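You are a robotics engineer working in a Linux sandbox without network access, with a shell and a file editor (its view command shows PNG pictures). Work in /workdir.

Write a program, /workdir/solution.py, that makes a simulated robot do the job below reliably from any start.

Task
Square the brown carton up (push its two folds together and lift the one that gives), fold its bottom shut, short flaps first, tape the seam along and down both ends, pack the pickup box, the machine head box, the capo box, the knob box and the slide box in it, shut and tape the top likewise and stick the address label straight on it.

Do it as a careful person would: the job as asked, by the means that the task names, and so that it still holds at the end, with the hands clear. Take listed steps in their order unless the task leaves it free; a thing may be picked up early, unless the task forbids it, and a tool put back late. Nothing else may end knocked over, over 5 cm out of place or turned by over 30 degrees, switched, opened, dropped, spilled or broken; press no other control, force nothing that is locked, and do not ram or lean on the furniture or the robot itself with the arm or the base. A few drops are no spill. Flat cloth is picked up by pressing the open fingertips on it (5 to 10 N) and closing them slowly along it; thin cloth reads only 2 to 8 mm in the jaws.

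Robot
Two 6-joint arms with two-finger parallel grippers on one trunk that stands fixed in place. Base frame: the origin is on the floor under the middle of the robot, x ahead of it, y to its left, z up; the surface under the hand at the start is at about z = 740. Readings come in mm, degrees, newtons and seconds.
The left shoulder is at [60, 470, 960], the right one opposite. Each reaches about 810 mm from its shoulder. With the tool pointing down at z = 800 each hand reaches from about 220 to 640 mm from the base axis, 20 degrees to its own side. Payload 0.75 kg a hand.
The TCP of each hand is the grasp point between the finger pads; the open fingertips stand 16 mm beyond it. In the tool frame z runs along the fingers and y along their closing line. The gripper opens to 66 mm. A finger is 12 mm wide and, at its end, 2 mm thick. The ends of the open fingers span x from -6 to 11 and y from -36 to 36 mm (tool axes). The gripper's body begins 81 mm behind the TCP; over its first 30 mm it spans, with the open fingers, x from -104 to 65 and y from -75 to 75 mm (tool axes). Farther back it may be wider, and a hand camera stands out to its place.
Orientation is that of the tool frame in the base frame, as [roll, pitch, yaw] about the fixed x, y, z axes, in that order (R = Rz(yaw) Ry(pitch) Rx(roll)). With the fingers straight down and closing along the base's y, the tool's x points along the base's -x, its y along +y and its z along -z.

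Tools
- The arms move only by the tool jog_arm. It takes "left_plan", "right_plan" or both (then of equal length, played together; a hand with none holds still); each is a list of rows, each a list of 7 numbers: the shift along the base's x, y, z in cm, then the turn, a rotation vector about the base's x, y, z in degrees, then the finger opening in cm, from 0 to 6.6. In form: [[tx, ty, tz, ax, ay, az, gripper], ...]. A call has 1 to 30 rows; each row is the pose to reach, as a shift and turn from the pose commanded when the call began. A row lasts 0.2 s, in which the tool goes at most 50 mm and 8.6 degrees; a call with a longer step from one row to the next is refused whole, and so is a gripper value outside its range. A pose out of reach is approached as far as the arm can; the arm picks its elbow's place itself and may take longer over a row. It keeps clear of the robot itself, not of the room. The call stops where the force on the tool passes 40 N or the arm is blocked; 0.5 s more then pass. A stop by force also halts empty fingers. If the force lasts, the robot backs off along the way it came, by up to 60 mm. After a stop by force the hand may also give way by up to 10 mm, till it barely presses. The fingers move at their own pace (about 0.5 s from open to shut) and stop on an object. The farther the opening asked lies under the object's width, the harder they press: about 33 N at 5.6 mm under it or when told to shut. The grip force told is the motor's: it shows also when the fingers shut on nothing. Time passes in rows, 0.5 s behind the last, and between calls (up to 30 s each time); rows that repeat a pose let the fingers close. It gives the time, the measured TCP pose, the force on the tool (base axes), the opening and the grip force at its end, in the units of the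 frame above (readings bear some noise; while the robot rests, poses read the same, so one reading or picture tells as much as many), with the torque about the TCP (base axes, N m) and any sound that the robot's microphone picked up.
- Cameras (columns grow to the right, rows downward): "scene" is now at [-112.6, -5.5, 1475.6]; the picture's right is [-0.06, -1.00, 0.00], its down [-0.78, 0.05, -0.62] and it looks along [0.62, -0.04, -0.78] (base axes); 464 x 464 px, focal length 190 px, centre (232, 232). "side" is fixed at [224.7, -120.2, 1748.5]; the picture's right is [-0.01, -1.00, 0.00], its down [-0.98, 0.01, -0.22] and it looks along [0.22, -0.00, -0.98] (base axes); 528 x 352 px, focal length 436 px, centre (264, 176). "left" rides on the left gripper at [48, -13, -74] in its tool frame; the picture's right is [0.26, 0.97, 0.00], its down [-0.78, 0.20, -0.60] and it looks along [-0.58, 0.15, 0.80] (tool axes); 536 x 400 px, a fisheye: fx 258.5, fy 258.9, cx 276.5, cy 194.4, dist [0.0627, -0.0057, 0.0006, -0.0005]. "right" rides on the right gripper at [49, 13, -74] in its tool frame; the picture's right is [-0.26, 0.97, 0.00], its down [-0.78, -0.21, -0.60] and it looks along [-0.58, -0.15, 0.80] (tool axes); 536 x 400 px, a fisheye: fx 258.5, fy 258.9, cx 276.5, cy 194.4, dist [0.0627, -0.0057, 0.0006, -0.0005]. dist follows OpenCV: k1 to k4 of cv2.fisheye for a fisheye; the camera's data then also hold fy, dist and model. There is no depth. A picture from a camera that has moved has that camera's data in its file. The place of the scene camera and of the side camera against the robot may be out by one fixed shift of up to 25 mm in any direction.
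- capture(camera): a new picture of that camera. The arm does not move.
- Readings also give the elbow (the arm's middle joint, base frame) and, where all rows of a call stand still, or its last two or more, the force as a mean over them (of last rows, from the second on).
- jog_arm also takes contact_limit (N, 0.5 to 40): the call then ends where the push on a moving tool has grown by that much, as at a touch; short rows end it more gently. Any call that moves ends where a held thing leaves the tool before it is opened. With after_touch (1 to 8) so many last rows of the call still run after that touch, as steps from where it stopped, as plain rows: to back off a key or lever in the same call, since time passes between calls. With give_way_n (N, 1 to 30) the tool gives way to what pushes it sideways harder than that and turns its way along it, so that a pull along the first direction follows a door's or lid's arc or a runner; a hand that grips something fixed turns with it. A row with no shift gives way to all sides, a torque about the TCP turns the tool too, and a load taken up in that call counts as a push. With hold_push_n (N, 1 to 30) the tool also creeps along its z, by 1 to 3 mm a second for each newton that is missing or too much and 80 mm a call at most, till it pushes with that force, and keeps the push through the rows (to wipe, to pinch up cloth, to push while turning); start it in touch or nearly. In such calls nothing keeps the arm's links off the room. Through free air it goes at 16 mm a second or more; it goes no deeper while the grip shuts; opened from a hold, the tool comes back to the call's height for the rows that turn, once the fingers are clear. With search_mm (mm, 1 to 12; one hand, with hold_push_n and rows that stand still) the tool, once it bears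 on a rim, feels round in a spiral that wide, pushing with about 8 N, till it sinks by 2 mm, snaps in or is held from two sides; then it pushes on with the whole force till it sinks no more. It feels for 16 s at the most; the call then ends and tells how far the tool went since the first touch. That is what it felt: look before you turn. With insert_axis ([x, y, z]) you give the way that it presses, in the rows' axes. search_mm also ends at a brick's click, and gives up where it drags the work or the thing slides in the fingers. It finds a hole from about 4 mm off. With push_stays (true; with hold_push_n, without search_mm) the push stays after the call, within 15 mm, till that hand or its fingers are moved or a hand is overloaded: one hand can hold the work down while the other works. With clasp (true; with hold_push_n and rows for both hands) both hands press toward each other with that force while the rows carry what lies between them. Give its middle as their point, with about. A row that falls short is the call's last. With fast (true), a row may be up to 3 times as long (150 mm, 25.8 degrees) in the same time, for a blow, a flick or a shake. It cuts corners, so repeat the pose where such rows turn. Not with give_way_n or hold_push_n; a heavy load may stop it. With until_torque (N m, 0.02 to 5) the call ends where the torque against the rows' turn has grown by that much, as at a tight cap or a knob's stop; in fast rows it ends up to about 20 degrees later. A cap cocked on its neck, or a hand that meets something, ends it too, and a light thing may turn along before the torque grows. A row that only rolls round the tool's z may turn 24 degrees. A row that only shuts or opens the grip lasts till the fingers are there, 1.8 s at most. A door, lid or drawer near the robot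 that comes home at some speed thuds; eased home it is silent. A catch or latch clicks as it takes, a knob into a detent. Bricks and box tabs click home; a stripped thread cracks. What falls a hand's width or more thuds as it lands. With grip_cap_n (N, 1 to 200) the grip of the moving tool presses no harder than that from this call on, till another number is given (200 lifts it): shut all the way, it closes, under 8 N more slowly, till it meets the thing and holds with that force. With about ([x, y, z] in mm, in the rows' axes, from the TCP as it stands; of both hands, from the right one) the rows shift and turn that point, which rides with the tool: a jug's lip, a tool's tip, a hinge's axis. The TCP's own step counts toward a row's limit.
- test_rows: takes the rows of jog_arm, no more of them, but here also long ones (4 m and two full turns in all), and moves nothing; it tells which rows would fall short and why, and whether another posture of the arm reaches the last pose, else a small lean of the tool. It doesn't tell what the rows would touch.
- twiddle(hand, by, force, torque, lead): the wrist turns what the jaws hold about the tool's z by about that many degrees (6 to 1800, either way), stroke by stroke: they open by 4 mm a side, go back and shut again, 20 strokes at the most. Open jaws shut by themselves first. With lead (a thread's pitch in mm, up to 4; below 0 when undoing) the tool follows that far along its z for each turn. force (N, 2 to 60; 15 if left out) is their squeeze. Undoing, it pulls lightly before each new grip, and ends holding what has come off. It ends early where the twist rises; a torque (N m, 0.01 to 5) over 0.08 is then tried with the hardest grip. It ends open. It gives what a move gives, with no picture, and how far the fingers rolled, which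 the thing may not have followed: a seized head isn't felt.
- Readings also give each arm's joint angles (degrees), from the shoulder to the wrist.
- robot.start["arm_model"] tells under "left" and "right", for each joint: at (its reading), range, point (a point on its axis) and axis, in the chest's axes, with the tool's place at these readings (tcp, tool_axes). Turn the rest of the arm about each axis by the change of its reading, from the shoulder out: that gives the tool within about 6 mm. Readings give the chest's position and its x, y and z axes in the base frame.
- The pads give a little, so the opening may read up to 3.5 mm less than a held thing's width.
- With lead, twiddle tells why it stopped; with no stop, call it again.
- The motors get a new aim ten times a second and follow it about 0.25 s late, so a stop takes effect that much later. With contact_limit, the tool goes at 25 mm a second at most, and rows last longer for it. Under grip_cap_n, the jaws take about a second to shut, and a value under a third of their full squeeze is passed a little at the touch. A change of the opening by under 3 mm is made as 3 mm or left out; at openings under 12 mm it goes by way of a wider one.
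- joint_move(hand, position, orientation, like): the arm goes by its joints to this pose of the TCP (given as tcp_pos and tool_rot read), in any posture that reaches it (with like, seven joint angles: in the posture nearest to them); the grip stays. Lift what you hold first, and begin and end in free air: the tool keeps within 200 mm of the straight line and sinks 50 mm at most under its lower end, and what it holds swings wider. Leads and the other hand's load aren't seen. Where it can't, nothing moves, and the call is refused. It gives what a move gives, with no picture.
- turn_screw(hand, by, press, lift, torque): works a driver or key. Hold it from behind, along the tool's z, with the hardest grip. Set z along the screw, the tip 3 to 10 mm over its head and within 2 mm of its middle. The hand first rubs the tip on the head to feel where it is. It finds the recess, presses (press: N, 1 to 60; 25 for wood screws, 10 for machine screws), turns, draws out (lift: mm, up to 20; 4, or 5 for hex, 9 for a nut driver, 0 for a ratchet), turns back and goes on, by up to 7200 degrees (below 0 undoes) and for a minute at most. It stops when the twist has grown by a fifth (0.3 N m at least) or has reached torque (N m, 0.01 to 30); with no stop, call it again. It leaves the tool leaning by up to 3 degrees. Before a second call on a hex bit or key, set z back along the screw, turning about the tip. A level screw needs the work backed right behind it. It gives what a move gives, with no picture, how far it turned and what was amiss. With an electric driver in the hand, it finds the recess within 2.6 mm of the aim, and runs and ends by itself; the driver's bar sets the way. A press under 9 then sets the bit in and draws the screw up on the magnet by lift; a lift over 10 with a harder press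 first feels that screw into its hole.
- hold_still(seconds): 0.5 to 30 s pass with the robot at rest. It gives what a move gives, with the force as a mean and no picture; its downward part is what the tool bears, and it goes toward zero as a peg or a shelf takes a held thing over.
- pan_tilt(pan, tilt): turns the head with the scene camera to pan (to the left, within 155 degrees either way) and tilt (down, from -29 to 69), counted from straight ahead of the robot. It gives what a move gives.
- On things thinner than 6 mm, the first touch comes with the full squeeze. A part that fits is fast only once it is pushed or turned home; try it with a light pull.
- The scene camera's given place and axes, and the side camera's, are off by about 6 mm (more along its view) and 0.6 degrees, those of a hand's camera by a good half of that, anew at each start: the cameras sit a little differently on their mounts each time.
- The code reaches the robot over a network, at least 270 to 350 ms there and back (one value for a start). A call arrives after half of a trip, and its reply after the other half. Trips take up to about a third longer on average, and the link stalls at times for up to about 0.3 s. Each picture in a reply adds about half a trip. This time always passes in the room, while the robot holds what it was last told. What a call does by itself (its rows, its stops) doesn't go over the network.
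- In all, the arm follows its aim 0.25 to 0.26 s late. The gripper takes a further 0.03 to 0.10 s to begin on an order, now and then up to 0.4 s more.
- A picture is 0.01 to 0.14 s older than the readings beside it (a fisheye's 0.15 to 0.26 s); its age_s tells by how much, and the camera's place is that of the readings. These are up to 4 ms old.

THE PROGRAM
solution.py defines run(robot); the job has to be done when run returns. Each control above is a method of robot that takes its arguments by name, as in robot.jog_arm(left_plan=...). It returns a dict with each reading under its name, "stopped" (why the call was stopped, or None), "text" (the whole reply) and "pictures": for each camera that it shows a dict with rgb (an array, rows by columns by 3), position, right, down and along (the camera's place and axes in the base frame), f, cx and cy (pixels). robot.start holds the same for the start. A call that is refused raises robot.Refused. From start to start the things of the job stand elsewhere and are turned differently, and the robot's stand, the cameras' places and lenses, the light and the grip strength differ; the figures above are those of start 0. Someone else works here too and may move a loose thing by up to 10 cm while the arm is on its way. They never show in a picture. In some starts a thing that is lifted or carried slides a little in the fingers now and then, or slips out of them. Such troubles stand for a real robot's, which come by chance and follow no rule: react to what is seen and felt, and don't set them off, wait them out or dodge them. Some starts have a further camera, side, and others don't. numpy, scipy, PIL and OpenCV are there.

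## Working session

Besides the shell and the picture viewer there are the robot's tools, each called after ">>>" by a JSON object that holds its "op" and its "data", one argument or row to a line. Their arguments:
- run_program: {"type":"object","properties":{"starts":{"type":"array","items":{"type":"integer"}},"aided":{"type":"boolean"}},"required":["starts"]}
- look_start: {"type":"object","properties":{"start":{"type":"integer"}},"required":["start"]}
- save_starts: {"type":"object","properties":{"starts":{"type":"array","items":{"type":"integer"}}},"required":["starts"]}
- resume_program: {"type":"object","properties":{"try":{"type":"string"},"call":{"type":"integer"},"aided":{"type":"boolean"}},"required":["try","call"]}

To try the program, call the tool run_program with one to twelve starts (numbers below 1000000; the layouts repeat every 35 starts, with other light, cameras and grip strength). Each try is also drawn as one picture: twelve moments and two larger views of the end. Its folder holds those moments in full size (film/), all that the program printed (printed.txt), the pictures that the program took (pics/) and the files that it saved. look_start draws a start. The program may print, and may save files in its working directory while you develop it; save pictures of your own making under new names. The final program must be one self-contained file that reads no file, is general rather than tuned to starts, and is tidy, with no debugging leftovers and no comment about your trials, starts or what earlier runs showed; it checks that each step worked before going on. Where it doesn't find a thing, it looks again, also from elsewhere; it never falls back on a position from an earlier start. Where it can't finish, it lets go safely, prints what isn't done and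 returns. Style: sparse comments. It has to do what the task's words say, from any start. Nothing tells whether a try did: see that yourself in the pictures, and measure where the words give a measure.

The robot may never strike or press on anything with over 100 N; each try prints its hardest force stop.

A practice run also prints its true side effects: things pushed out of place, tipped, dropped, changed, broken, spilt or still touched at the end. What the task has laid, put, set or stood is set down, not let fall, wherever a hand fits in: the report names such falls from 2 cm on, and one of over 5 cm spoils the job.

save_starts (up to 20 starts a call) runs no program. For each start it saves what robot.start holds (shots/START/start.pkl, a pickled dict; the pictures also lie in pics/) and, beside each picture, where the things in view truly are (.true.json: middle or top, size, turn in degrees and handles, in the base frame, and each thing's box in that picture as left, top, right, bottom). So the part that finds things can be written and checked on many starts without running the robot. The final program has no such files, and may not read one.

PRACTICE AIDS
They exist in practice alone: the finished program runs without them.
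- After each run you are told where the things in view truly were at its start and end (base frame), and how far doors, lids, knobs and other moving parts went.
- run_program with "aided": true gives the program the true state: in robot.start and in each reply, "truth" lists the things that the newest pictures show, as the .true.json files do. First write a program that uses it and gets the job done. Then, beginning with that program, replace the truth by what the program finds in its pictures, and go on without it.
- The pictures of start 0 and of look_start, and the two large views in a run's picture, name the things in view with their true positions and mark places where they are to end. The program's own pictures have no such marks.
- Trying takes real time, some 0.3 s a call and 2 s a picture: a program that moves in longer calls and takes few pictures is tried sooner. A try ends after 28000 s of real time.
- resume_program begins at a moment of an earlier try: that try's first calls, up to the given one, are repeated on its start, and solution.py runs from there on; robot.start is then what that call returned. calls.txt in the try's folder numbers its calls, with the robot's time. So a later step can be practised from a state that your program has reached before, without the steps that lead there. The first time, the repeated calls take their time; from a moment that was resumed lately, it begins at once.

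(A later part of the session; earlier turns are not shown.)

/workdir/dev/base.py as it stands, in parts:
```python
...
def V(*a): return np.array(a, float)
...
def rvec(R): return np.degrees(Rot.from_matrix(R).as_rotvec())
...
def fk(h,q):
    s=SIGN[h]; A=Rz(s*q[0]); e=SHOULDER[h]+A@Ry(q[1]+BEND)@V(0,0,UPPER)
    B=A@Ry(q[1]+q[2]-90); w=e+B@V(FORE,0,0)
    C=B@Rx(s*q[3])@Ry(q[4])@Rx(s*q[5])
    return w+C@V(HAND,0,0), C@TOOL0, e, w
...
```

```bash
cd /workdir; cat > dev/an4.py <<'E'
import sys,pickle,glob; sys.path.insert(0,'dev')
from base import *
np.set_printoptions(precision=3,suppress=True,linewidth=200)
L=pickle.load(open(sys.argv[1]+'/log.pkl','rb'))
def jac(h,q):
    p,R,_,_=fk(h,q); J=np.zeros((6,6))
    for j in range(6):
        d=np.zeros(6); d[j]=1e-3; p2,R2,_,_=fk(h,q+d)
        J[:3,j]=(p2-p)/1000/np.radians(1e-3); J[3:,j]=rvec(R2@R.T)/1e-3
    return J
I=[0,1,3,4,5,6]
for h in ('right','left'):
    E=[e for e in L if e['h']==h]; print(h,len(E),sum(e['short'] for e in E))
    Q=np.array([np.array(e['q'])[I] for e in E]); C=np.array([e['qc'] for e in E]); D=C-np.array([e['q0'] for e in E])
    print('late',np.abs(np.array([np.array(e['q_late'])[I] for e in E])-Q).max(0))
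    T=np.array([jac(h,Q[i]).T@np.r_[e['f'],e['m']] for i,e in enumerate(E)])
    G=[]
    for i in range(len(E)):
        J=jac(h,Q[i]); p,R,e,w=fk(h,Q[i]); 
        def hz(q): p,R,e,w=fk(h,q); return V(e[2],w[2],p[2],R[2,0]*100)
        G.append([(hz(Q[i]+np.eye(6)[j]*1e-3)-hz(Q[i]))/np.radians(1e-3)/1000 for j in range(6)])
    G=np.array(G)
    for j in range(6):
        m=np.abs(D[:,j])>3; err=Q[:,j]-C[:,j]
        A=np.c_[np.sign(D[:,j]),np.ones(len(E)),G[:,j],G[:,j,:3]*np.sign(D[:,j])[:,None]*0][m]; x=np.linalg.lstsq(A,err[m],rcond=1e-3)[0]
        A2=np.c_[T[:,j],np.ones(len(E)),G[:,j]]; x2=np.linalg.lstsq(A2,err,rcond=1e-3)[0]
        print(j,'sign fit',x[:6],'rms %.2f'%np.std(A@x-err[m]),'| torque fit',x2,'rms %.2f'%np.std(A2@x2-err))
    for j in range(6):
        o=np.argsort(D[:,j])[::4]; print(j,' '.join(f'{D[i,j]:.0f}:{Q[i,j]-C[i,j]:.1f}' for i in o))
E
python3 dev/an4.py runs/006_start20
```

```text
right 60 0
late [0.1 0.1 0.3 0.2 0.3 0.4]
0 sign fit [-0.157 -0.015 -0.    -0.    -0.     0.   ] rms 0.18 | torque fit [-0.061 -0.008  0.     0.     0.     0.   ] rms 0.25
1 sign fit [-0.786  0.539 -2.509 -0.768  0.069 -0.23 ] rms 0.22 | torque fit [ 1.028  0.889 -1.641 -0.772  1.116 -4.824] rms 0.57
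2 sign fit [-0.486 -0.318  0.    -1.751 -0.405  1.29 ] rms 0.14 | torque fit [ 0.407 -0.62   0.    -2.738 -0.415  0.126] rms 0.21
3 sign fit [-0.245  0.085 -0.     0.    -2.897 -0.446] rms 0.28 | torque fit [-0.061  0.094 -0.     0.    -2.71  -0.093] rms 0.52
4 sign fit [-0.342  0.034  0.     0.    -0.311  0.744] rms 0.18 | torque fit [ 0.028  0.006  0.     0.    -1.142  0.748] rms 0.34
5 sign fit [-0.321 -0.148  0.     0.    -0.     2.316] rms 0.44 | torque fit [ 1.249 -0.076  0.     0.    -0.     0.375] rms 0.65
0 -20:-0.0 -18:0.1 -14:0.1 -11:0.3 -4:-0.7 -2:0.2 -1:0.1 -0:0.1 0:-0.1 1:-0.2 2:-0.3 5:-0.2 10:-0.5 11:-0.1 16:-0.2
1 -19:1.6 -15:2.2 -11:1.6 -6:0.9 -3:2.0 -2:1.0 -1:1.3 -0:-0.3 1:0.1 1:1.0 2:-0.1 2:0.2 3:0.2 9:0.2 13:0.1
2 -30:1.1 -13:0.6 -10:0.8 -7:0.9 -5:0.9 -2:0.7 -1:0.6 -0:-0.0 1:-0.0 1:-0.1 2:-0.3 3:-0.3 6:-0.0 17:-0.4 19:0.0
3 -38:0.9 -29:0.5 -19:0.3 -11:0.1 -5:-0.4 -4:0.1 -2:0.4 -1:0.6 -0:-0.1 1:0.2 2:-0.1 4:-0.0 20:0.2 22:0.3 33:-0.6
4 -30:0.3 -19:0.5 -14:0.4 -11:0.4 -3:0.3 -2:0.1 -1:0.5 -0:0.1 1:-0.0 2:-0.2 3:0.6 4:-0.8 9:-0.5 13:-0.3 21:-0.5
5 -58:0.4 -44:0.4 -35:0.6 -32:0.1 -13:0.0 -8:-0.0 -2:-0.1 -1:-0.0 0:0.1 2:-0.1 3:-0.2 5:-0.3 30:-0.3 40:-0.7 52:-1.1
left 60 0
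late [0.1 0.2 0.5 0.5 0.2 0.4]
0 sign fit [-0.194 -0.003  0.     0.     0.     0.   ] rms 0.09 | torque fit [ 0.049 -0.021  0.     0.     0.     0.   ] rms 0.20
1 sign fit [-1.1    0.456 -1.707  0.089 -0.953  1.297] rms 0.14 | torque fit [ 1.497  3.085 -5.345  9.317 -1.456  1.205] rms 0.60
2 sign fit [-0.49  -0.109  0.    -1.366 -0.473 -1.431] rms 0.20 | torque fit [ 0.456 -0.51   0.    -2.79  -0.339 -1.031] rms 0.23
3 sign fit [-0.191 -0.04   0.     0.    -3.221  1.26 ] rms 0.30 | torque fit [ 0.035 -0.248  0.     0.    -5.056  1.847] rms 0.32
4 sign fit [-0.289 -0.008  0.     0.    -1.529  1.667] rms 0.17 | torque fit [-0.016 -0.055  0.     0.    -1.337  2.416] rms 0.32
5 sign fit [-0.334 -0.045  0.     0.    -0.     1.27 ] rms 0.33 | torque fit [ 3.655 -0.084  0.     0.    -0.     0.667] rms 0.43
0 -23:0.2 -18:0.2 -13:0.2 -7:0.1 -3:0.2 -2:0.1 -1:0.2 0:-0.2 1:-0.2 2:-0.2 3:-0.1 5:-0.2 11:-0.1 16:-0.2 19:-0.4
1 -19:1.7 -12:2.4 -10:2.4 -6:2.0 -3:2.1 -2:2.8 -1:2.6 -0:0.6 0:2.1 2:0.5 3:-0.0 6:0.1 10:-0.0 12:-0.1 18:0.1
2 -28:0.9 -22:0.8 -17:0.7 -14:0.6 -10:1.0 -3:0.9 -1:1.0 -0:-0.0 0:0.2 1:0.2 3:-0.2 7:-0.2 9:0.0 18:-0.1 23:-0.4
3 -40:0.5 -29:0.5 -17:0.7 -15:0.7 -8:0.5 -2:0.6 -1:0.6 -0:0.3 1:0.1 2:0.1 4:0.4 10:0.1 14:-0.1 17:-0.0 26:0.1
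4 -29:0.5 -24:0.4 -15:0.4 -10:0.0 -6:0.3 -4:0.5 -2:0.3 -0:-0.1 1:-0.1 2:-0.1 4:-0.5 6:-0.2 10:-0.5 14:-0.3 21:-0.4
5 -60:-0.0 -49:0.1 -35:0.1 -25:0.2 -13:0.2 -4:0.2 -2:0.3 0:-0.0 1:-0.3 2:-0.4 3:-0.3 10:0.2 21:-0.1 27:0.6 50:-0.6
```

```bash
cd /workdir; cat > dev/an5.py <<'E'
import sys,pickle,glob; sys.path.insert(0,'dev')
from base import *
from scipy.optimize import least_squares
np.set_printoptions(precision=3,suppress=True,linewidth=200)
L=pickle.load(open(sys.argv[1]+'/log.pkl','rb'))
I=[0,1,3,4,5,6]
def hz(h,q): p,R,e,w=fk(h,q); return V(e[2],w[2],p[2],R[2,0]*100)
for hs in (['right'],['left'],['right','left']):
    E=[e for e in L if e['h'] in hs]
    Q=np.array([np.array(e['q'])[I] for e in E]); C=np.array([e['qc'] for e in E]); D=C-np.array([e['q0'] for e in E])
    G=np.array([[(hz(e['h'],Q[i]+np.eye(6)[j]*1e-3)-hz(e['h'],Q[i]))/np.radians(1e-3)/1000 for j in range(6)] for i,e in enumerate(E)])
    m=np.abs(D)>2.5
    def res(x,full=False):
        tau=-G@V(x[0],x[1],1,x[2]); sag=tau*x[3:9]
        r=sag-np.sign(D)*(x[9:15]+x[15]*np.abs(sag))-(Q-C)
        return r if full else np.r_[r[m],0.01*x[3:9]]
    s=least_squares(res,np.r_[1,1,0,np.ones(6),np.ones(6)*.3,0.3],loss='soft_l1',f_scale=0.2); r=res(s.x,True)
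    print(hs,s.x[:3],s.x[3:9],s.x[9:15],s.x[15],[round(float(np.std(r[m[:,j],j])),2) for j in range(6)])
E
python3 dev/an5.py runs/006_start20
```

```text
['right'] [ 6.547 21.368 -0.602] [0.    0.123 0.052 1.756 0.851 0.978] [0.179 0.446 0.345 0.161 0.267 0.292] 0.5027114451322942 [0.18, 0.14, 0.16, 0.32, 0.22, 0.43]
['left'] [ 0.501  1.547 -0.376] [-0.     1.028  0.45   2.553  1.641  4.654] [0.194 0.67  0.369 0.138 0.264 0.325] 0.38884883808774756 [0.09, 0.11, 0.2, 0.3, 0.17, 0.34]
['right', 'left'] [ 1.561  3.647 -0.381] [0.    0.567 0.245 2.189 1.022 3.041] [0.187 0.446 0.32  0.124 0.26  0.3  ] 0.5593283594708491 [0.14, 0.14, 0.18, 0.31, 0.2, 0.39]
```

```bash
cd /workdir; cat > dev/core.py <<'E'
import time

import cv2
import numpy as np
from scipy import ndimage
from scipy.optimize import least_squares, minimize
from scipy.spatial.transform import Rotation


class Trouble(Exception):
    """A step failed in a way that the program can't mend."""


# ---------------------------------------------------------------- geometry

def V(*a):
    return np.array(a, float)


EX, EY, EZ = np.eye(3)
TABLE = 740.0


def unit(v):
    v = np.asarray(v, float)
    return v / np.linalg.norm(v)


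def sind(a):
    return np.sin(np.radians(a))


def cosd(a):
    return np.cos(np.radians(a))


def wrap(a, period=360.0):
    return (a + period / 2) % period - period / 2


def heading(v):
    return np.degrees(np.arctan2(v[1], v[0]))


def Rx(a):
    c, s = cosd(a), sind(a)
    return np.array([[1, 0, 0], [0, c, -s], [0, s, c]])


def Ry(a):
    c, s = cosd(a), sind(a)
    return np.array([[c, 0, s], [0, 1, 0], [-s, 0, c]])


def Rz(a):
    c, s = cosd(a), sind(a)
    return np.array([[c, -s, 0], [s, c, 0], [0, 0, 1]])


def turn(v):
    return cv2.Rodrigues(np.radians(np.asarray(v, float)))[0]


def turn_of(R):
    return Rotation.from_matrix(R).as_rotvec(degrees=True)


def axes(z, x=None, y=None):
    z = unit(z)
    x = unit(np.cross(y, z)) if x is None else unit(x - z * np.dot(x, z))
    return np.stack([x, np.cross(z, x), z], 1)


class Pose:
    def __init__(self, p=(0, 0, 0), R=np.eye(3)):
        self.p, self.R = np.array(p, float), np.array(R, float)

    def __matmul__(self, other):
        if isinstance(other, Pose):
            return Pose(self.p + self.R @ other.p, self.R @ other.R)
        return np.asarray(other, float) @ self.R.T + self.p

    def __add__(self, shift):
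        return Pose(self.p + shift, self.R)

    def inv(self):
        return Pose(-self.R.T @ self.p, self.R.T)

    def toward(self, other, t):
        return Pose(self.p + (other.p - self.p) * t, turn(turn_of(other.R @ self.R.T) * t) @ self.R)

    def gap(self, other):
        return np.linalg.norm(other.p - self.p), np.linalg.norm(turn_of(other.R @ self.R.T))

    def turned(self, by, about):
        R = turn(by)
        return Pose(about + R @ (self.p - about), R @ self.R)


def pointing(head, lean, roll=0.0):
    """Tool axes: fingers leaning from straight down toward a heading, rolled about themselves."""
    return Rz(head) @ Ry(180 - lean) @ Rz(roll)


# ---------------------------------------------------------------- arms

UPPER, FORE, HAND, CRANK = 305.85, 300.0, 199.8, 11.23
Q_LOW, Q_HIGH = V(-173, -102, 26, -172, -102, -171), V(173, 68, 175, 172, 123, 171)
SAG = V(0, 0.567, 0.245, 2.19, 1.02, 3.0)
STICTION = V(0.19, 0.45, 0.32, 0.15, 0.26, 0.3)


class Arm:
    def __init__(self, name, start):
        self.name = name
        self.side = 1.0 if name == "left" else -1.0
        self.shoulder = V(60, 470 * self.side, 960)
        self.mount = Pose()
        self.way, self.trim = np.zeros(6), np.zeros(6)
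        self.load = 0.0
        self.grip = 66.0
        self.read(start)
        self.q = self.q_now
        self.sent = self.fk(self.q)

    def read(self, reply):
        self.q_now = np.array(reply[self.name + "_joint angles"], float)[[0, 1, 3, 4, 5, 6]]
        self.raw = Pose(reply[self.name + "_tcp_pos"],
                        Rotation.from_euler("xyz", reply[self.name + "_tool_rot"], degrees=True).as_matrix())
        self.force = np.array(reply[self.name + "_contact_force"], float)
        self.moment = np.array(reply[self.name + "_moment"], float)
        self.width = reply[self.name + "_gripper_width"]

    @property
    def now(self):
        return self.raw @ self.mount

    @property
    def aim(self):
        return self.fk(self.q) @ self.mount

    def chain(self, q):
        s = -self.side
        A = Rz(s * q[0])
        elbow = self.shoulder + A @ Ry(q[1] + CRANK) @ EZ * UPPER
        B = A @ Ry(q[1] + q[2] - 90)
        wrist = elbow + B[:, 0] * FORE
        C = B @ Rx(s * q[3])
        D = C @ Ry(q[4]) @ Rx(s * q[5])
        spin = np.array([s * EZ, A[:, 1], A[:, 1], s * B[:, 0], C[:, 1], s * D[:, 0]])
        return Pose(wrist + D[:, 0] * HAND, D @ Ry(90)), elbow, wrist, spin

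    def fk(self, q):
        return self.chain(q)[0]

    def postures(self, pose):
        raw = pose @ self.mount.inv()
        s = -self.side
        d = raw.p - raw.R[:, 2] * HAND - self.shoulder
        r, D = np.hypot(d[0], d[1]), np.linalg.norm(d)
        if D > UPPER + FORE - 1 or r < 60:
            return []
        a = np.degrees(np.arctan2(r, d[2]) - np.arccos((UPPER ** 2 + D * D - FORE ** 2) / (2 * UPPER * D)))
        f = np.degrees(np.arctan2(UPPER * cosd(a) - d[2], r - UPPER * sind(a)))
        M = (Rz(heading(d)) @ Ry(f)).T @ raw.R @ Ry(-90)
        found = []
        for k in (1, -1):
            q = V(s * heading(d), a - CRANK, f + 90 - a + CRANK,
                  s * np.degrees(np.arctan2(k * M[1, 0], -k * M[2, 0])),
                  k * np.degrees(np.arccos(np.clip(M[0, 0], -1, 1))),
                  s * np.degrees(np.arctan2(k * M[0, 1], k * M[0, 2])))
            if np.all(q >= Q_LOW) and np.all(q <= Q_HIGH):
                found.append(q)
        return found

    def ik(self, pose, near):
        return min(self.postures(pose), key=lambda q: np.abs(q - near).max(), default=None)

    def lead(self, q, way):
        """What to add to the joint angles so that the soft, sticky joints come to rest at q."""
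        tool, elbow, wrist, spin = self.chain(q)
        pivots = np.array([self.shoulder, self.shoulder, elbow, wrist, wrist, wrist])
        lever = lambda p: np.cross(spin, p - pivots)[:, 2] / 1000
        moment = (1 + self.load) * lever(tool.p) + 3.65 * lever(wrist) - 0.038 * np.cross(spin, tool.R[:, 0])[:, 2]
        moment[1] += 1.56 * lever(elbow)[1]
        sag = -moment * SAG
        return self.trim - sag + way * (STICTION + 0.56 * np.abs(sag))

    def follow(self, poses, start=None, points=None):
        """Joint angles along poses, or None where the arm can't follow them in one posture."""
        q, path = self.q if start is None else start, []
        for pose in poses:
            nxt = self.ik(pose, q)
            if nxt is None or np.abs(nxt - q).max() > 45:
                return None
            path.append(nxt)
            q = nxt
        return path


class Rig:
    def __init__(self, robot):
        self.robot = robot
        self.left, self.right = Arm("left", robot.start), Arm("right", robot.start)
        self.arms = (self.left, self.right)
        self.reply = robot.start

    def take(self, reply):
        self.reply = reply
        for arm in self.arms:
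            arm.read(reply)
        return reply

    def resync(self, arm):
        arm.q = arm.q_now
        arm.sent = arm.fk(arm.q + arm.lead(arm.q, arm.way))

    def play(self, tracks, **options):
        """Run joint tracks {arm: [(q, grip)]} of one length. Tells why they stopped, if they did."""
        count = len(next(iter(tracks.values())))
        for first in range(0, count, 30):
            plans, ends = {}, {}
            for arm, track in tracks.items():
                rows, q, way = [], arm.q, arm.way
                for nxt, grip in track[first:first + 30]:
                    way = np.clip(way + (nxt - q) / 0.15, -1, 1)
                    q = nxt
                    pose = arm.fk(q + arm.lead(q, way))
                    rows.append([*((pose.p - arm.sent.p) / 10), *turn_of(pose.R @ arm.sent.R.T), grip / 10])
                plans[arm.name + "_plan"] = np.array(rows).tolist()
                ends[arm] = (q, way, pose, grip)
            reply = self.take(self.robot.jog_arm(**plans, **options))
            stop = reply["stopped"]
            for arm, end in ends.items():
                arm.q, arm.way, arm.sent, arm.grip = end
                if arm.name + " hand out of reach" in reply["text"]:
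                    stop = stop or "out of reach"
            if stop:
                for arm in tracks:
                    self.resync(arm)
                print('STOP', stop, [l for l in reply['text'].split('\n') if 'reach' in l])
                return stop
        return None

    def move(self, ways, step=25.0, swing=6.0, **options):
        """Straight moves through way points: {arm: [pose or (pose, grip)]}, the lists of one length."""
        ways = {arm: way if isinstance(way, list) else [way] for arm, way in ways.items()}
        at = {arm: (arm.aim, arm.grip) for arm in ways}
        poses, grips = {arm: [] for arm in ways}, {arm: [] for arm in ways}
        for k in range(len(next(iter(ways.values())))):
            goal = {arm: way[k] if isinstance(way[k], tuple) else (way[k], at[arm][1]) for arm, way in ways.items()}
            count = max(1, *(int(np.ceil(max(np.divide(at[arm][0].gap(goal[arm][0]), (step, swing))) - 1e-6))
                             for arm in ways))
            for arm in ways:
                poses[arm] += [at[arm][0].toward(goal[arm][0], (i + 1) / count) for i in range(count)]
                grips[arm] += [goal[arm][1]] * count
            at = goal
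        tracks = {}
        for arm in ways:
            path = arm.follow(poses[arm])
            if path is None:
                raise Trouble(f"the {arm.name} arm can't reach {np.round(poses[arm][-1].p)}")
            tracks[arm] = list(zip(path, grips[arm]))
        return self.play(tracks, **options)

    def swing(self, goals, grip=None):
        """Move by the joints to {arm: q}."""
        count = 1
        for arm, q in goals.items():
            probe = [arm.fk(arm.q + (q - arm.q) * t) for t in np.linspace(0, 1, 13)]
            steps = np.array([a.gap(b) for a, b in zip(probe, probe[1:])]).max(0) * 12
            count = max(count, int(np.ceil(max(steps[0] / 30, steps[1] / 6, np.abs(q - arm.q).max() / 9))))
        return self.play({arm: [(arm.q + (q - arm.q) * (i + 1) / count, arm.grip if grip is None else grip)
                                for i in range(count)] for arm, q in goals.items()})

    def settle(self, *arms, within=1.5, tries=3):
        """Take out what is left between the aim and the reading. For free air only."""
        for _ in range(tries):
            off = [arm for arm in arms if arm.now.gap(arm.aim)[0] > within or arm.now.gap(arm.aim)[1] > 1.0]
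            if not off:
                return
            for arm in off:
                miss = arm.q - arm.q_now
                miss[np.abs(miss) < 0.07] = 0
                arm.trim = np.clip(arm.trim + 0.8 * miss, -4, 4)
                arm.way = np.where(miss == 0, arm.way, np.sign(miss))
            self.play({arm: [(arm.q, arm.grip)] for arm in off})

    def fingers(self, arm, grip, **options):
        arm.grip = grip
        self.take(self.robot.jog_arm(**{arm.name + "_plan": [[0, 0, 0, 0, 0, 0, grip / 10]]}, **options))
        return arm.width


# ---------------------------------------------------------------- cameras

class Camera:
    def __init__(self, picture):
        self.rgb = picture.get("rgb")
        u, _, vt = np.linalg.svd(np.stack([picture["right"], picture["down"], picture["along"]], 1))
        self.pose = Pose(picture["position"], u @ vt)
        self.f, self.c = V(picture["f"], picture.get("fy", picture["f"])), V(picture["cx"], picture["cy"]) - 0.5
        self.k = np.array(picture["dist"], float) if picture.get("model") == "fisheye" else None

    def bulge(self, t):
        t2 = t * t
        return 1 + t2 * (self.k[0] + t2 * (self.k[1] + t2 * (self.k[2] + t2 * self.k[3])))

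    def project(self, points):
        X = (np.asarray(points, float) - self.pose.p) @ self.pose.R
        if self.k is None:
            return X[..., :2] / np.maximum(X[..., 2:], 1e-3) * self.f + self.c
        r = np.maximum(np.hypot(X[..., 0], X[..., 1]), 1e-9)
        t = np.arctan2(r, X[..., 2])
        return X[..., :2] * (t * self.bulge(np.minimum(t, 1.6)) / r)[..., None] * self.f + self.c

    def rays(self, pixels):
        m = (np.asarray(pixels, float) - self.c) / self.f
        if self.k is None:
            X = np.concatenate([m, np.ones_like(m[..., :1])], -1)
        else:
            t = d = np.maximum(np.linalg.norm(m, axis=-1), 1e-9)
            for _ in range(8):
                t = d / self.bulge(t)
            X = np.concatenate([m * (np.sin(t) / d)[..., None], np.cos(t)[..., None]], -1)
        X = X @ self.pose.R.T
        return X / np.linalg.norm(X, axis=-1, keepdims=True)

    def on_level(self, pixels, z):
        d = self.rays(pixels)
        return self.pose.p + d * ((z - self.pose.p[2]) / d[..., 2])[..., None]
E
cat > dev/aid.py <<'E'

import pickle
np.set_printoptions(precision=1,suppress=True,linewidth=200)
def truth(r): return {t['name']:t for t in r.get('truth',[])}
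def cstate(r):
    T=truth(r); s=''
    c=T.get('brown carton')
    if c: s+=f"C{[int(x) for x in c['centre']]} yaw{c['yaw']:.0f} tilt{c['tilt']} "
    for n,t in sorted(T.items()):
        if 'now' in t and 'carton' in n: s+=''.join(w[0] for w in n.split()[2:])+f"={t['now']:.0f} "
    return s
def show(rig,tag,*arms):
    print(f"{tag} t{rig.reply['clock']:.0f}",*[f"{a.name[0]}{a.now.p} e{a.now.p-a.aim.p} F{a.force} w{a.width}" for a in arms],'|',cstate(rig.reply), *[l for l in rig.reply['text'].split('\n') if 'sound' in l or 'heard' in l])
def snap(rig,*cams):
    for c in cams: r=rig.robot.capture(camera=c)
    return r
def goto(rig,goals,grip=None):
    qs={}
    for a,p in goals.items():
        qs[a]=a.ik(p,a.q)
        if qs[a] is None: raise Trouble(f'{a.name} no ik {p.p}')
    return rig.swing(qs,grip)
E
cat > dev/e5.py <<'E'
def run(robot):
    rig=Rig(robot); L,R=rig.arms
    c=truth(robot.start)['brown carton']; yaw=c['yaw']; u=Rz(yaw)@EX; c0=V(*c['centre']); c0[2]=TABLE
    A,B,C=c0-120*u,c0+120*u,c0+280*u
    def tip(p,Rm): return Pose(p-Rm[:,2]*16,Rm)
    RL=pointing(yaw,40); RR=pointing(yaw+180,35)
    goto(rig,{L:tip(A-20*u+EZ*120,RL),R:tip(C+25*u+EZ*120,RR)})
    show(rig,'over',L,R)
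    rig.move({L:tip(A-20*u+EZ*20,RL),R:tip(C+25*u+EZ*20,RR)}); show(rig,'low',L,R)
    rig.settle(L,R); show(rig,'settled',L,R)
    for z in (12,8,4,0,-4):
        rig.move({L:tip(A-20*u+EZ*z,RL),R:tip(C+25*u+EZ*z,RR)}); show(rig,f'z{z}',L,R)
    snap(rig,'left','right','side')
    rig.move({L:tip(A-5*u+EZ*2,RL),R:tip(C+5*u+EZ*2,RR)},step=8); show(rig,'in',L,R)
    rig.move({L:tip(A+5*u+EZ*2,RL),R:tip(C-10*u+EZ*2,RR)},step=5); show(rig,'push',L,R)
    for th in (4,8,14,20,30,45,60,75,90):
        p=B+160*(cosd(th)*u+sind(th)*EZ)-12*u
        rig.move({R:tip(p,RR)},step=8); show(rig,f'th{th}',L,R)
        if th in (8,45,90): snap(rig,'side','scene')
    rig.move({R:R.aim+60*u,L:L.aim+(-20*u+20*EZ)},step=8); show(rig,'released',L,R)
    for i in range(2): rig.take(robot.hold_still(seconds=3)); show(rig,'wait')
    snap(rig,'side','scene')
E
cat > dev/mk.sh <<'E'
#!/bin/bash
cd /workdir/dev; cat core.py aid.py "$@" > ../solution.py; python3 -m py_compile ../solution.py
E
chmod +x dev/mk.sh; dev/mk.sh e5.py
```

```text
(no output)
```

>>> {"op": "run_program", "data": {
  "starts": [20],
  "aided": true
}}

```text
start 20: the program ran to its end; ended at 48 s after 35 calls; force stops 1, the hardest at 40 N; side effects: pc carton right is still touched; pc carton right bottom is still touched; picture: runs/007_start20/film.png
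truly, at the start (base frame, mm): brown carton middle [449.0, -114.0, 742.0], turned -72.0 degrees; pickup box middle [465.0, 287.0, 759.0], turned 102.0 degrees; brown carton inside top [407.0, -128.0, 823.0], turned -72.0 degrees; machine head box middle [428.0, 164.0, 756.0], turned 68.0 degrees; capo box middle [327.0, 122.0, 753.0], turned 124.0 degrees; knob box middle [588.0, 58.0, 754.0], turned -26.0 degrees; slide box middle [621.0, -58.0, 756.0], turned -55.0 degrees; address label middle [580.0, 274.0, 815.0], turned -99.0 degrees; brown carton left bottom flap middle [353.0, -104.0, 748.0], turned to 0.0 degrees (shut 90.0, open 0.0); brown carton front bottom flap middle [362.0, -143.0, 742.0], turned to 0.0 degrees (shut 90.0, open 0.0); brown carton left wall middle [436.0, -76.0, 748.0], turned to 2.0 degrees (shut 90.0, open 0.0); brown carton back bottom flap middle [413.0, -295.0, 751.0], turned to 0.0 degrees (shut 90.0, open 0.0); brown carton back wall middle [499.0, -266.0, 751.0], turned to 178.0 degrees (shut 90.0, open 0.0); brown carton left top flap middle [519.0, -49.0, 748.0], turned to 0.0 degrees (shut 90.0, open 0.0); brown carton front top flap middle [536.0, -86.0, 742.0], turned to 0.0 degrees (shut 90.0, open 0.0); brown carton back top flap middle [586.0, -237.0, 751.0], turned to 0.0 degrees (shut 90.0, open 0.0)
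truly, at the end (base frame, mm): brown carton middle [458.0, -115.0, 742.0], turned -71.0 degrees; pickup box middle [465.0, 287.0, 759.0], turned 102.0 degrees; brown carton inside top [416.0, -130.0, 823.0], turned -71.0 degrees; machine head box middle [428.0, 164.0, 756.0], turned 68.0 degrees; capo box middle [327.0, 122.0, 753.0], turned 124.0 degrees; knob box middle [588.0, 58.0, 754.0], turned -26.0 degrees; slide box middle [621.0, -58.0, 756.0], turned -55.0 degrees; address label middle [580.0, 274.0, 815.0], turned -99.0 degrees; brown carton left wall middle [427.0, -22.0, 821.0], turned to 73.0 degrees (shut 90.0, open 0.0); brown carton right wall middle [505.0, -252.0, 820.0], turned to 73.0 degrees (shut 90.0, open 0.0); brown carton left bottom flap middle [344.0, -50.0, 821.0], turned to 0.0 degrees (shut 90.0, open 0.0); brown carton right bottom flap middle [423.0, -281.0, 819.0], turned to -0.8 degrees (shut 90.0, open 0.0); brown carton left top flap middle [509.0, 6.0, 821.0], turned to 0.0 degrees (shut 90.0, open 0.0); brown carton back wall middle [473.0, -159.0, 898.0], turned to 107.0 degrees (shut 90.0, open 0.0); brown carton right top flap middle [588.0, -224.0, 819.0], turned to -0.0 degrees (shut 90.0, open 0.0); brown carton back bottom flap middle [387.0, -189.0, 898.0], turned to 0.0 degrees (shut 90.0, open 0.0)
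truly, parts that move: brown carton left bottom flap turns from 90 (shut) to 0 (open) degrees: 0 at the start, 0 to 0 on the way, 0 at the end; brown carton front bottom flap turns from 90 (shut) to 0 (open) degrees: 0 at the start, 0 to 0 on the way, 0 at the end; brown carton left wall turns from 90 (shut) to 0 (open) degrees: 2 at the start, 2 to 88.6 on the way, 73 at the end; brown carton back bottom flap turns from 90 (shut) to 0 (open) degrees: 0 at the start, 0 to 0 on the way, 0 at the end; brown carton back wall turns from 90 (shut) to 0 (open) degrees: 178 at the start, 91.4 to 178 on the way, 107 at the end; brown carton left top flap turns from 90 (shut) to 0 (open) degrees: 0 at the start, 0 to 0 on the way, 0 at the end; brown carton front top flap turns from 90 (shut) to 0 (open) degrees: 0 at the start, 0 to 0 on the way, 0 at the end; brown carton back top flap turns from 90 (shut) to 0 (open) degrees: 0 at the start, 0 to 0 on the way, 0 at the end
  7.9] F[  5.6 -10.4  13.2] w65.8 | C[450, -116, 742] yaw-72 tilt0 bw=178 fbf=0 lbf=0 ltf=0 lw=2 rbf=-0 rw=2 
th4 t21 l[411.    9.1 761.8] e[0.7 3.9 7.5] F[-5.6  9.   6.7] w66.0 r[ 540.6 -396.1  763.3] e[  6.1 -18.9  -1. ] F[  8.6 -10.7   5.4] w65.9 | C[450, -115, 742] yaw-71 tilt0 bbf=0 bw=178 lbf=0 ltf=0 lw=2 rbf=-0 rw=2 
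th8 t22 l[411.    9.  761.8] e[0.7 3.8 7.5] F[-7.9 12.7 13. ] w66.0 r[ 535.3 -396.9  764.2] e[  1.1 -20.8 -11.2] F[  7.4 -11.3  -0.1] w66.0 | C[450, -116, 742] yaw-71 tilt0 bbf=0 bw=178 lbf=0 ltf=0 lw=2 rbf=-0 rw=2 
th14 t25 l[411.    8.9 761.8] e[0.7 3.7 7.5] F[-7.7 12.7 12.4] w66.0 r[ 532.8 -397.   776. ] e[ -0.4 -23.9 -15.8] F[  8.  -12.6  -2.4] w66.0 | C[449, -116, 746] yaw-72 tilt2 bbf=0 bw=178 lbf=0 ltf=0 lw=2 rbf=-0 rw=2 
th20 t26 l[411.    8.9 761.9] e[0.7 3.7 7.6] F[-7.4 12.9 12. ] w66.0 r[ 532.  -394.6  792. ] e[  0.3 -26.2 -15.8] F[  9.  -13.6  -1.9] w66.0 | C[450, -116, 752] yaw-72 tilt5 bbf=0 bw=178 lbf=0 ltf=0 lw=2 rbf=-0 rw=2 
th30 t28 l[411.1   9.  761.8] e[0.8 3.8 7.5] F[-8.3 14.5 12.5] w66.0 r[ 530.8 -391.1  817.2] e[  2.8 -33.9 -15.9] F[  9.4 -18.   -0.3] w66.0 | C[449, -115, 759] yaw-72 tilt8 bbf=0 bw=177 lbf=0 ltf=0 lw=3 rbf=-0 rw=3 
th45 t30 l[411.4   9.3 761.6] e[1.1 4.1 7.3] F[-8.7 15.  13.2] w66.0 r[ 523.8 -359.4  860.2] e[  3.6 -26.4  -6. ] F[  6.1 -13.8   7.9] w66.0 | C[451, -117, 742] yaw-71 tilt0 bbf=0 bw=139 fbf=0 lbf=0 ltf=0 lw=42 rbf=-0 rw=41 
th60 t32 l[413.2  10.6 761.5] e[2.9 5.4 7.2] F[-8.  14.9 11.9] w65.6 r[ 513.8 -322.2  893.5] e[  3.9 -20.7   1.8] F[  0.8 -13.7  14.8] w66.0 | C[454, -117, 742] yaw-71 tilt0 bbf=0 bw=120 fbf=0 lbf=0 ltf=0 lw=60 rbf=-1 rw=60 
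th75 t34 l[414.4  11.6 761.4] e[4.1 6.4 7.1] F[-5.7 11.6 10.9] w66.0 r[ 498.9 -269.4  914.7] e[ 0.9 -4.6  7. ] F[ 0.4 -5.5 16.6] w66.0 | C[457, -118, 742] yaw-71 tilt0 bbf=0 bw=98 fbf=0 lbf=0 ltf=0 lw=82 rbf=-1 rw=82 
th90 t36 l[416.   12.7 761.4] e[5.7 7.5 7.1] F[-5.5 15.5  5.5] w66.0 r[ 494.4 -252.3  917.3] e[  9.2 -26.9   4.2] F[  1.4 -20.6  17. ] w66.0 | C[460, -117, 742] yaw-72 tilt0 bbf=0 bw=92 fbf=0 lbf=0 ltf=0 lw=89 rbf=-1 rw=89 
released t40 l[403.9  28.9 779.7] e[-0.2  4.7  5.4] F[ 2.8 -3.7 -3.9] w66.0 r[ 507.3 -288.   909.3] e[ 3.5 -5.5 -3.8] F[-3.6 -4.5 14.2] w66.0 | C[459, -117, 742] yaw-71 tilt0 bbf=0 bw=106 lbf=0 ltf=0 lw=74 rbf=-1 rtf=-0 rw=74 
wait t44 | C[458, -116, 742] yaw-71 tilt0 bbf=0 bw=106 lbf=0 ltf=0 lw=74 rbf=-1 rtf=-0 rw=74 
wait t47 | C[458, -115, 742] yaw-71 tilt0 bbf=0 bw=107 lbf=0 ltf=0 lw=73 rbf=-1 rtf=-0 rw=73
```

```bash
cd /workdir; head -14 runs/007_start20/printed.txt | cut -c1-190
```

```text
over t5 l[402.6  29.9 879.3] e[0. 1. 7.] F[-0.7 -0.5  1.5] w66.0 r[ 546.6 -413.4  880.7] e[ 0.5 -0.6  7.6] F[-5.2  0.1  0.8] w66.0 | C[449, -114, 742] yaw-72 tilt0 bbf=0 btf=0 bw=178 fbf=0 l
low t7 l[403.8  29.7 780.2] e[1.2 0.8 7.9] F[-2.6  2.2  1.4] w66.0 r[ 545.6 -413.3  781.6] e[-0.5 -0.5  8.5] F[-4.2  1.6  2.9] w65.9 | C[449, -114, 742] yaw-72 tilt0 bbf=0 bw=178 fbf=0 ftf=0
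settled t10 l[401.8  29.3 771.8] e[-0.8  0.4 -0.5] F[-2.1  3.1  0.9] w66.0 r[ 546.1 -413.5  773.6] e[ 0.  -0.7  0.5] F[0.  2.5 4. ] w66.0 | C[449, -114, 742] yaw-72 tilt0 bbf=0 bw=178 fbf=0 
z12 t11 l[401.   29.2 764.2] e[-1.6  0.3 -0.1] F[-1.9  3.   2. ] w66.0 r[ 548.3 -413.8  772.7] e[ 2.2 -1.   7.6] F[-8.6  2.  12.9] w65.5 | C[449, -114, 742] yaw-72 tilt0 bbf=0 bw=178 fbf=0 f
z8 t12 l[401.1  28.6 761.8] e[-1.5 -0.3  1.5] F[-4.4  6.   5.6] w66.0 r[ 551.2 -414.2  772. ] e[ 5.1 -1.4 10.9] F[-6.2  0.9 12.4] w65.3 | C[449, -114, 742] yaw-72 tilt0 bbf=0 bw=178 fbf=0 ft
z4 t13 l[402.1  27.3 761.9] e[-0.5 -1.6  5.6] F[-6.2  8.8 12. ] w66.0 r[ 552.9 -414.2  771.5] e[ 6.8 -1.4 14.4] F[-9.8  0.2 16.2] w65.1 | C[449, -114, 742] yaw-72 tilt0 btf=0 bw=178 fbf=0 ft
z0 t14 l[402.8  26.4 761.9] e[ 0.2 -2.5  9.6] F[-9.  14.  17.7] w66.0 r[ 554.3 -414.1  770.7] e[ 8.2 -1.3 17.6] F[-10.7   1.4  18.7] w65.0 | C[449, -114, 742] yaw-72 tilt0 btf=0 bw=178 fbf=0
z-4 t15 l[403.   26.2 761.7] e[ 0.4 -2.7 13.4] F[-13.   19.2  24.2] w66.0 r[ 555.8 -414.1  770.3] e[ 9.7 -1.3 21.2] F[-11.5   0.8  20.7] w64.9 | C[449, -114, 742] yaw-72 tilt0 btf=0 bw=178 f
STOP stopped in row 3 (left hand): the force on the tool passed its limit at 40 N (the readings are from after the stop); the commanded pose is now the measured one []
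in t17 l[406.   21.3 762.3] e[ 0.2  0.3 -0.3] F[-2.9  6.9 10.8] w66.0 r[ 556.5 -412.4  774.9] e[-0.   0.6 -0. ] F[-5.7 -0.8  0.9] w66.0 | C[449, -114, 742] yaw-72 tilt0 bw=178 fbf=0 lbf=0 lt
push t20 l[410.9   9.4 761.8] e[0.6 4.2 7.5] F[-2.5  3.8  4.4] w66.0 r[ 547.6 -397.4  763. ] e[ 12.3 -17.9   7.9] F[  5.6 -10.4  13.2] w65.8 | C[450, -116, 742] yaw-72 tilt0 bw=178 fbf=0 lbf
th4 t21 l[411.    9.1 761.8] e[0.7 3.9 7.5] F[-5.6  9.   6.7] w66.0 r[ 540.6 -396.1  763.3] e[  6.1 -18.9  -1. ] F[  8.6 -10.7   5.4] w65.9 | C[450, -115, 742] yaw-71 tilt0 bbf=0 bw=178 lbf=
th8 t22 l[411.    9.  761.8] e[0.7 3.8 7.5] F[-7.9 12.7 13. ] w66.0 r[ 535.3 -396.9  764.2] e[  1.1 -20.8 -11.2] F[  7.4 -11.3  -0.1] w66.0 | C[450, -116, 742] yaw-71 tilt0 bbf=0 bw=178 lbf=
th14 t25 l[411.    8.9 761.8] e[0.7 3.7 7.5] F[-7.7 12.7 12.4] w66.0 r[ 532.8 -397.   776. ] e[ -0.4 -23.9 -15.8] F[  8.  -12.6  -2.4] w66.0 | C[449, -116, 746] yaw-72 tilt2 bbf=0 bw=178 lbf
```

View /workdir/runs/007_start20/film.png

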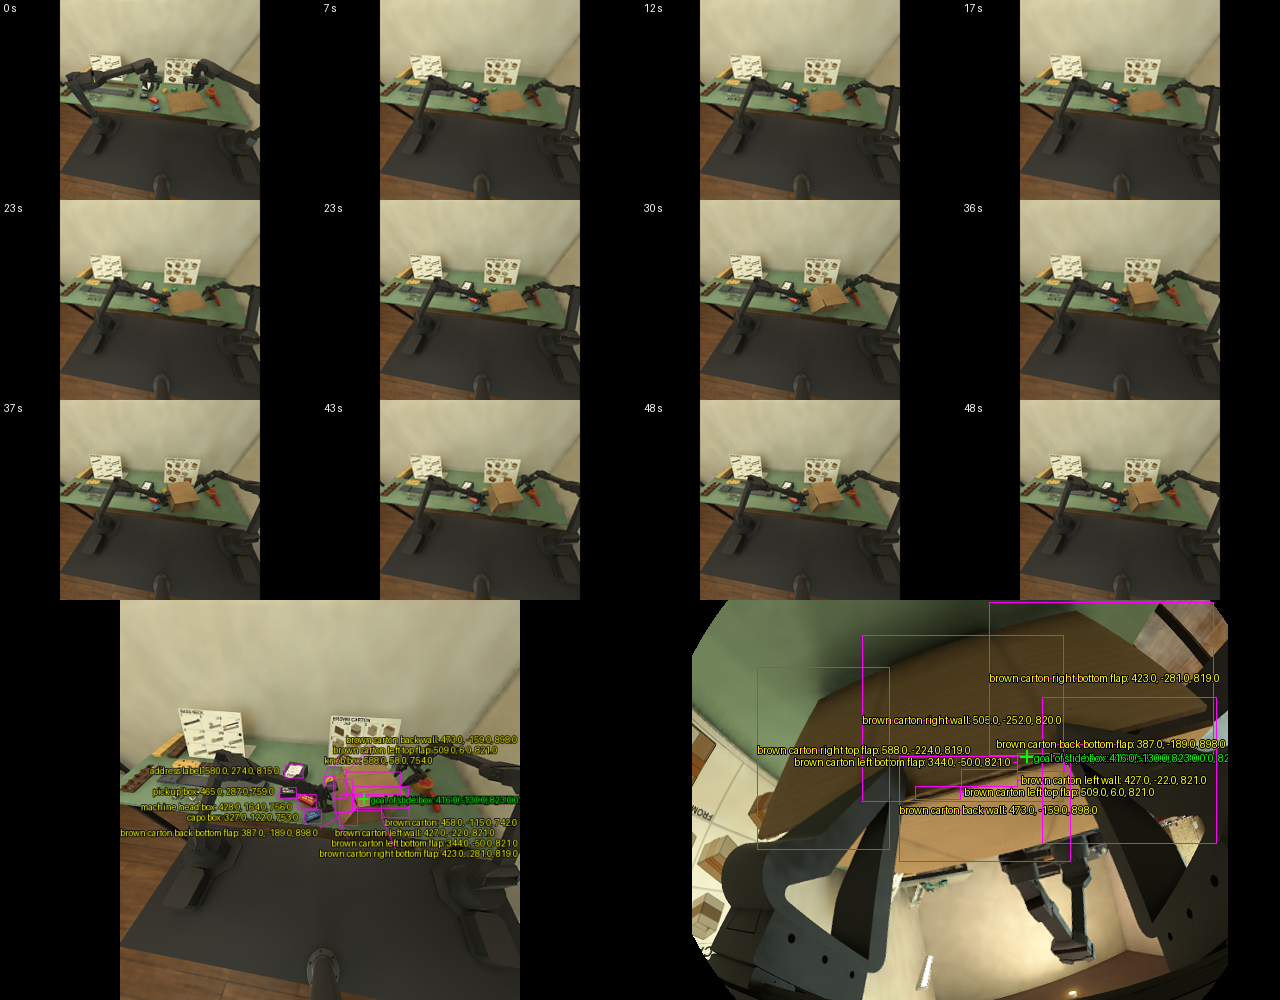

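```bash
cd /workdir; python3 - <<'E'
s=open('dev/core.py').read()
s=s.replace("""        self.q = self.q_now
        self.sent = self.fk(self.q)
""","""        self.q = self.q_now
        self.sent = self.fk(self.q + self.lead(self.q, self.way))
""")
s=s.replace("""                for arm in tracks:
                    self.resync(arm)
""","""                for arm in tracks:
                    self.resync(arm)
                    if "commanded pose is now the measured" in stop:
                        arm.sent = arm.raw
""")
open('dev/core.py','w').write(s)
E
cat > dev/e6.py <<'E'
def run(robot):
    rig=Rig(robot); L,R=rig.arms
    c=truth(robot.start)['brown carton']; yaw=c['yaw']; u=Rz(yaw)@EX; v=Rz(yaw)@EY; c0=V(*c['centre']); c0[2]=TABLE
    A,B,C=c0-120*u,c0+120*u,c0+280*u
    def tip(p,Rm): return Pose(p-Rm[:,2]*16,Rm)
    RL=pointing(yaw,45); RR=pointing(yaw+180,20)
    goto(rig,{L:tip(A-20*u+EZ*120,RL),R:tip(C+15*u+EZ*120,RR)})
    rig.move({L:tip(A-20*u+EZ*20,RL),R:tip(C+15*u+EZ*20,RR)}); show(rig,'low',L,R)
    rig.settle(L,R)
    rig.move({L:tip(A-20*u+EZ*8,RL),R:tip(C+15*u+EZ*5,RR)}); show(rig,'down',L,R)
    rig.move({L:tip(A+3*u+EZ*8,RL),R:tip(C-10*u+EZ*5,RR)},step=5); show(rig,'push',L,R)
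    def arc(th,out=-10): return B+160*(cosd(th)*u+sind(th)*EZ)+out*u
    rig.move({R:[tip(arc(th),RR) for th in range(5,41,5)]},step=8); show(rig,'40',L,R)
    RR2=pointing(yaw+180,45)
    def wall(th,out=0): return B+135*(cosd(th)*u+sind(th)*EZ)+out*u
    rig.move({R:[tip(wall(th,0),RR2) for th in range(50,91,10)]},step=8); show(rig,'90',L,R)
    snap(rig,'side')
    for th in (80,70,60,50,40,30): rig.move({R:tip(wall(th,10),RR2)},step=8); show(rig,f'back{th}',R)
    rig.take(robot.hold_still(seconds=5)); show(rig,'wait')
    snap(rig,'side')
    rig.move({R:[tip(wall(th,0),RR2) for th in range(40,91,10)]},step=8); show(rig,'90',L,R)
    RF=pointing(yaw+90,35)
    pf=c0-100*v-60*u
    rig.move({L:[L.aim+(-30*u+20*EZ),tip(A-80*u-170*v+EZ*110,pointing(yaw+45,30)),tip(pf-80*v+EZ*80,RF),tip(pf+EZ*20,RF),tip(pf+EZ*5,RF)]}); show(rig,'hold flap',L,R)
    snap(rig,'side')
    for top in (100,115,130):
        rig.move({R:[tip(wall(th,0),RR2) for th in np.linspace(90,top,4)]},step=8); show(rig,f'top{top}',L,R)
        rig.move({R:[tip(wall(th,10),RR2) for th in np.linspace(top,55,6)]},step=8); show(rig,f'rel',R)
        rig.take(robot.hold_still(seconds=4)); show(rig,'wait')
    snap(rig,'side','scene')
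E
dev/mk.sh e6.py
cat > dev/p.sh <<'E'
#!/bin/bash
# print the newest run's printed.txt
d=$(ls -d /workdir/runs/* | tail -1); echo $d; cut -c1-${2:-230} $d/printed.txt | ${1:-cat}
E
chmod +x dev/p.sh; echo 'print("\n"*3000)' > /dev/null
```

```text
(no output)
```

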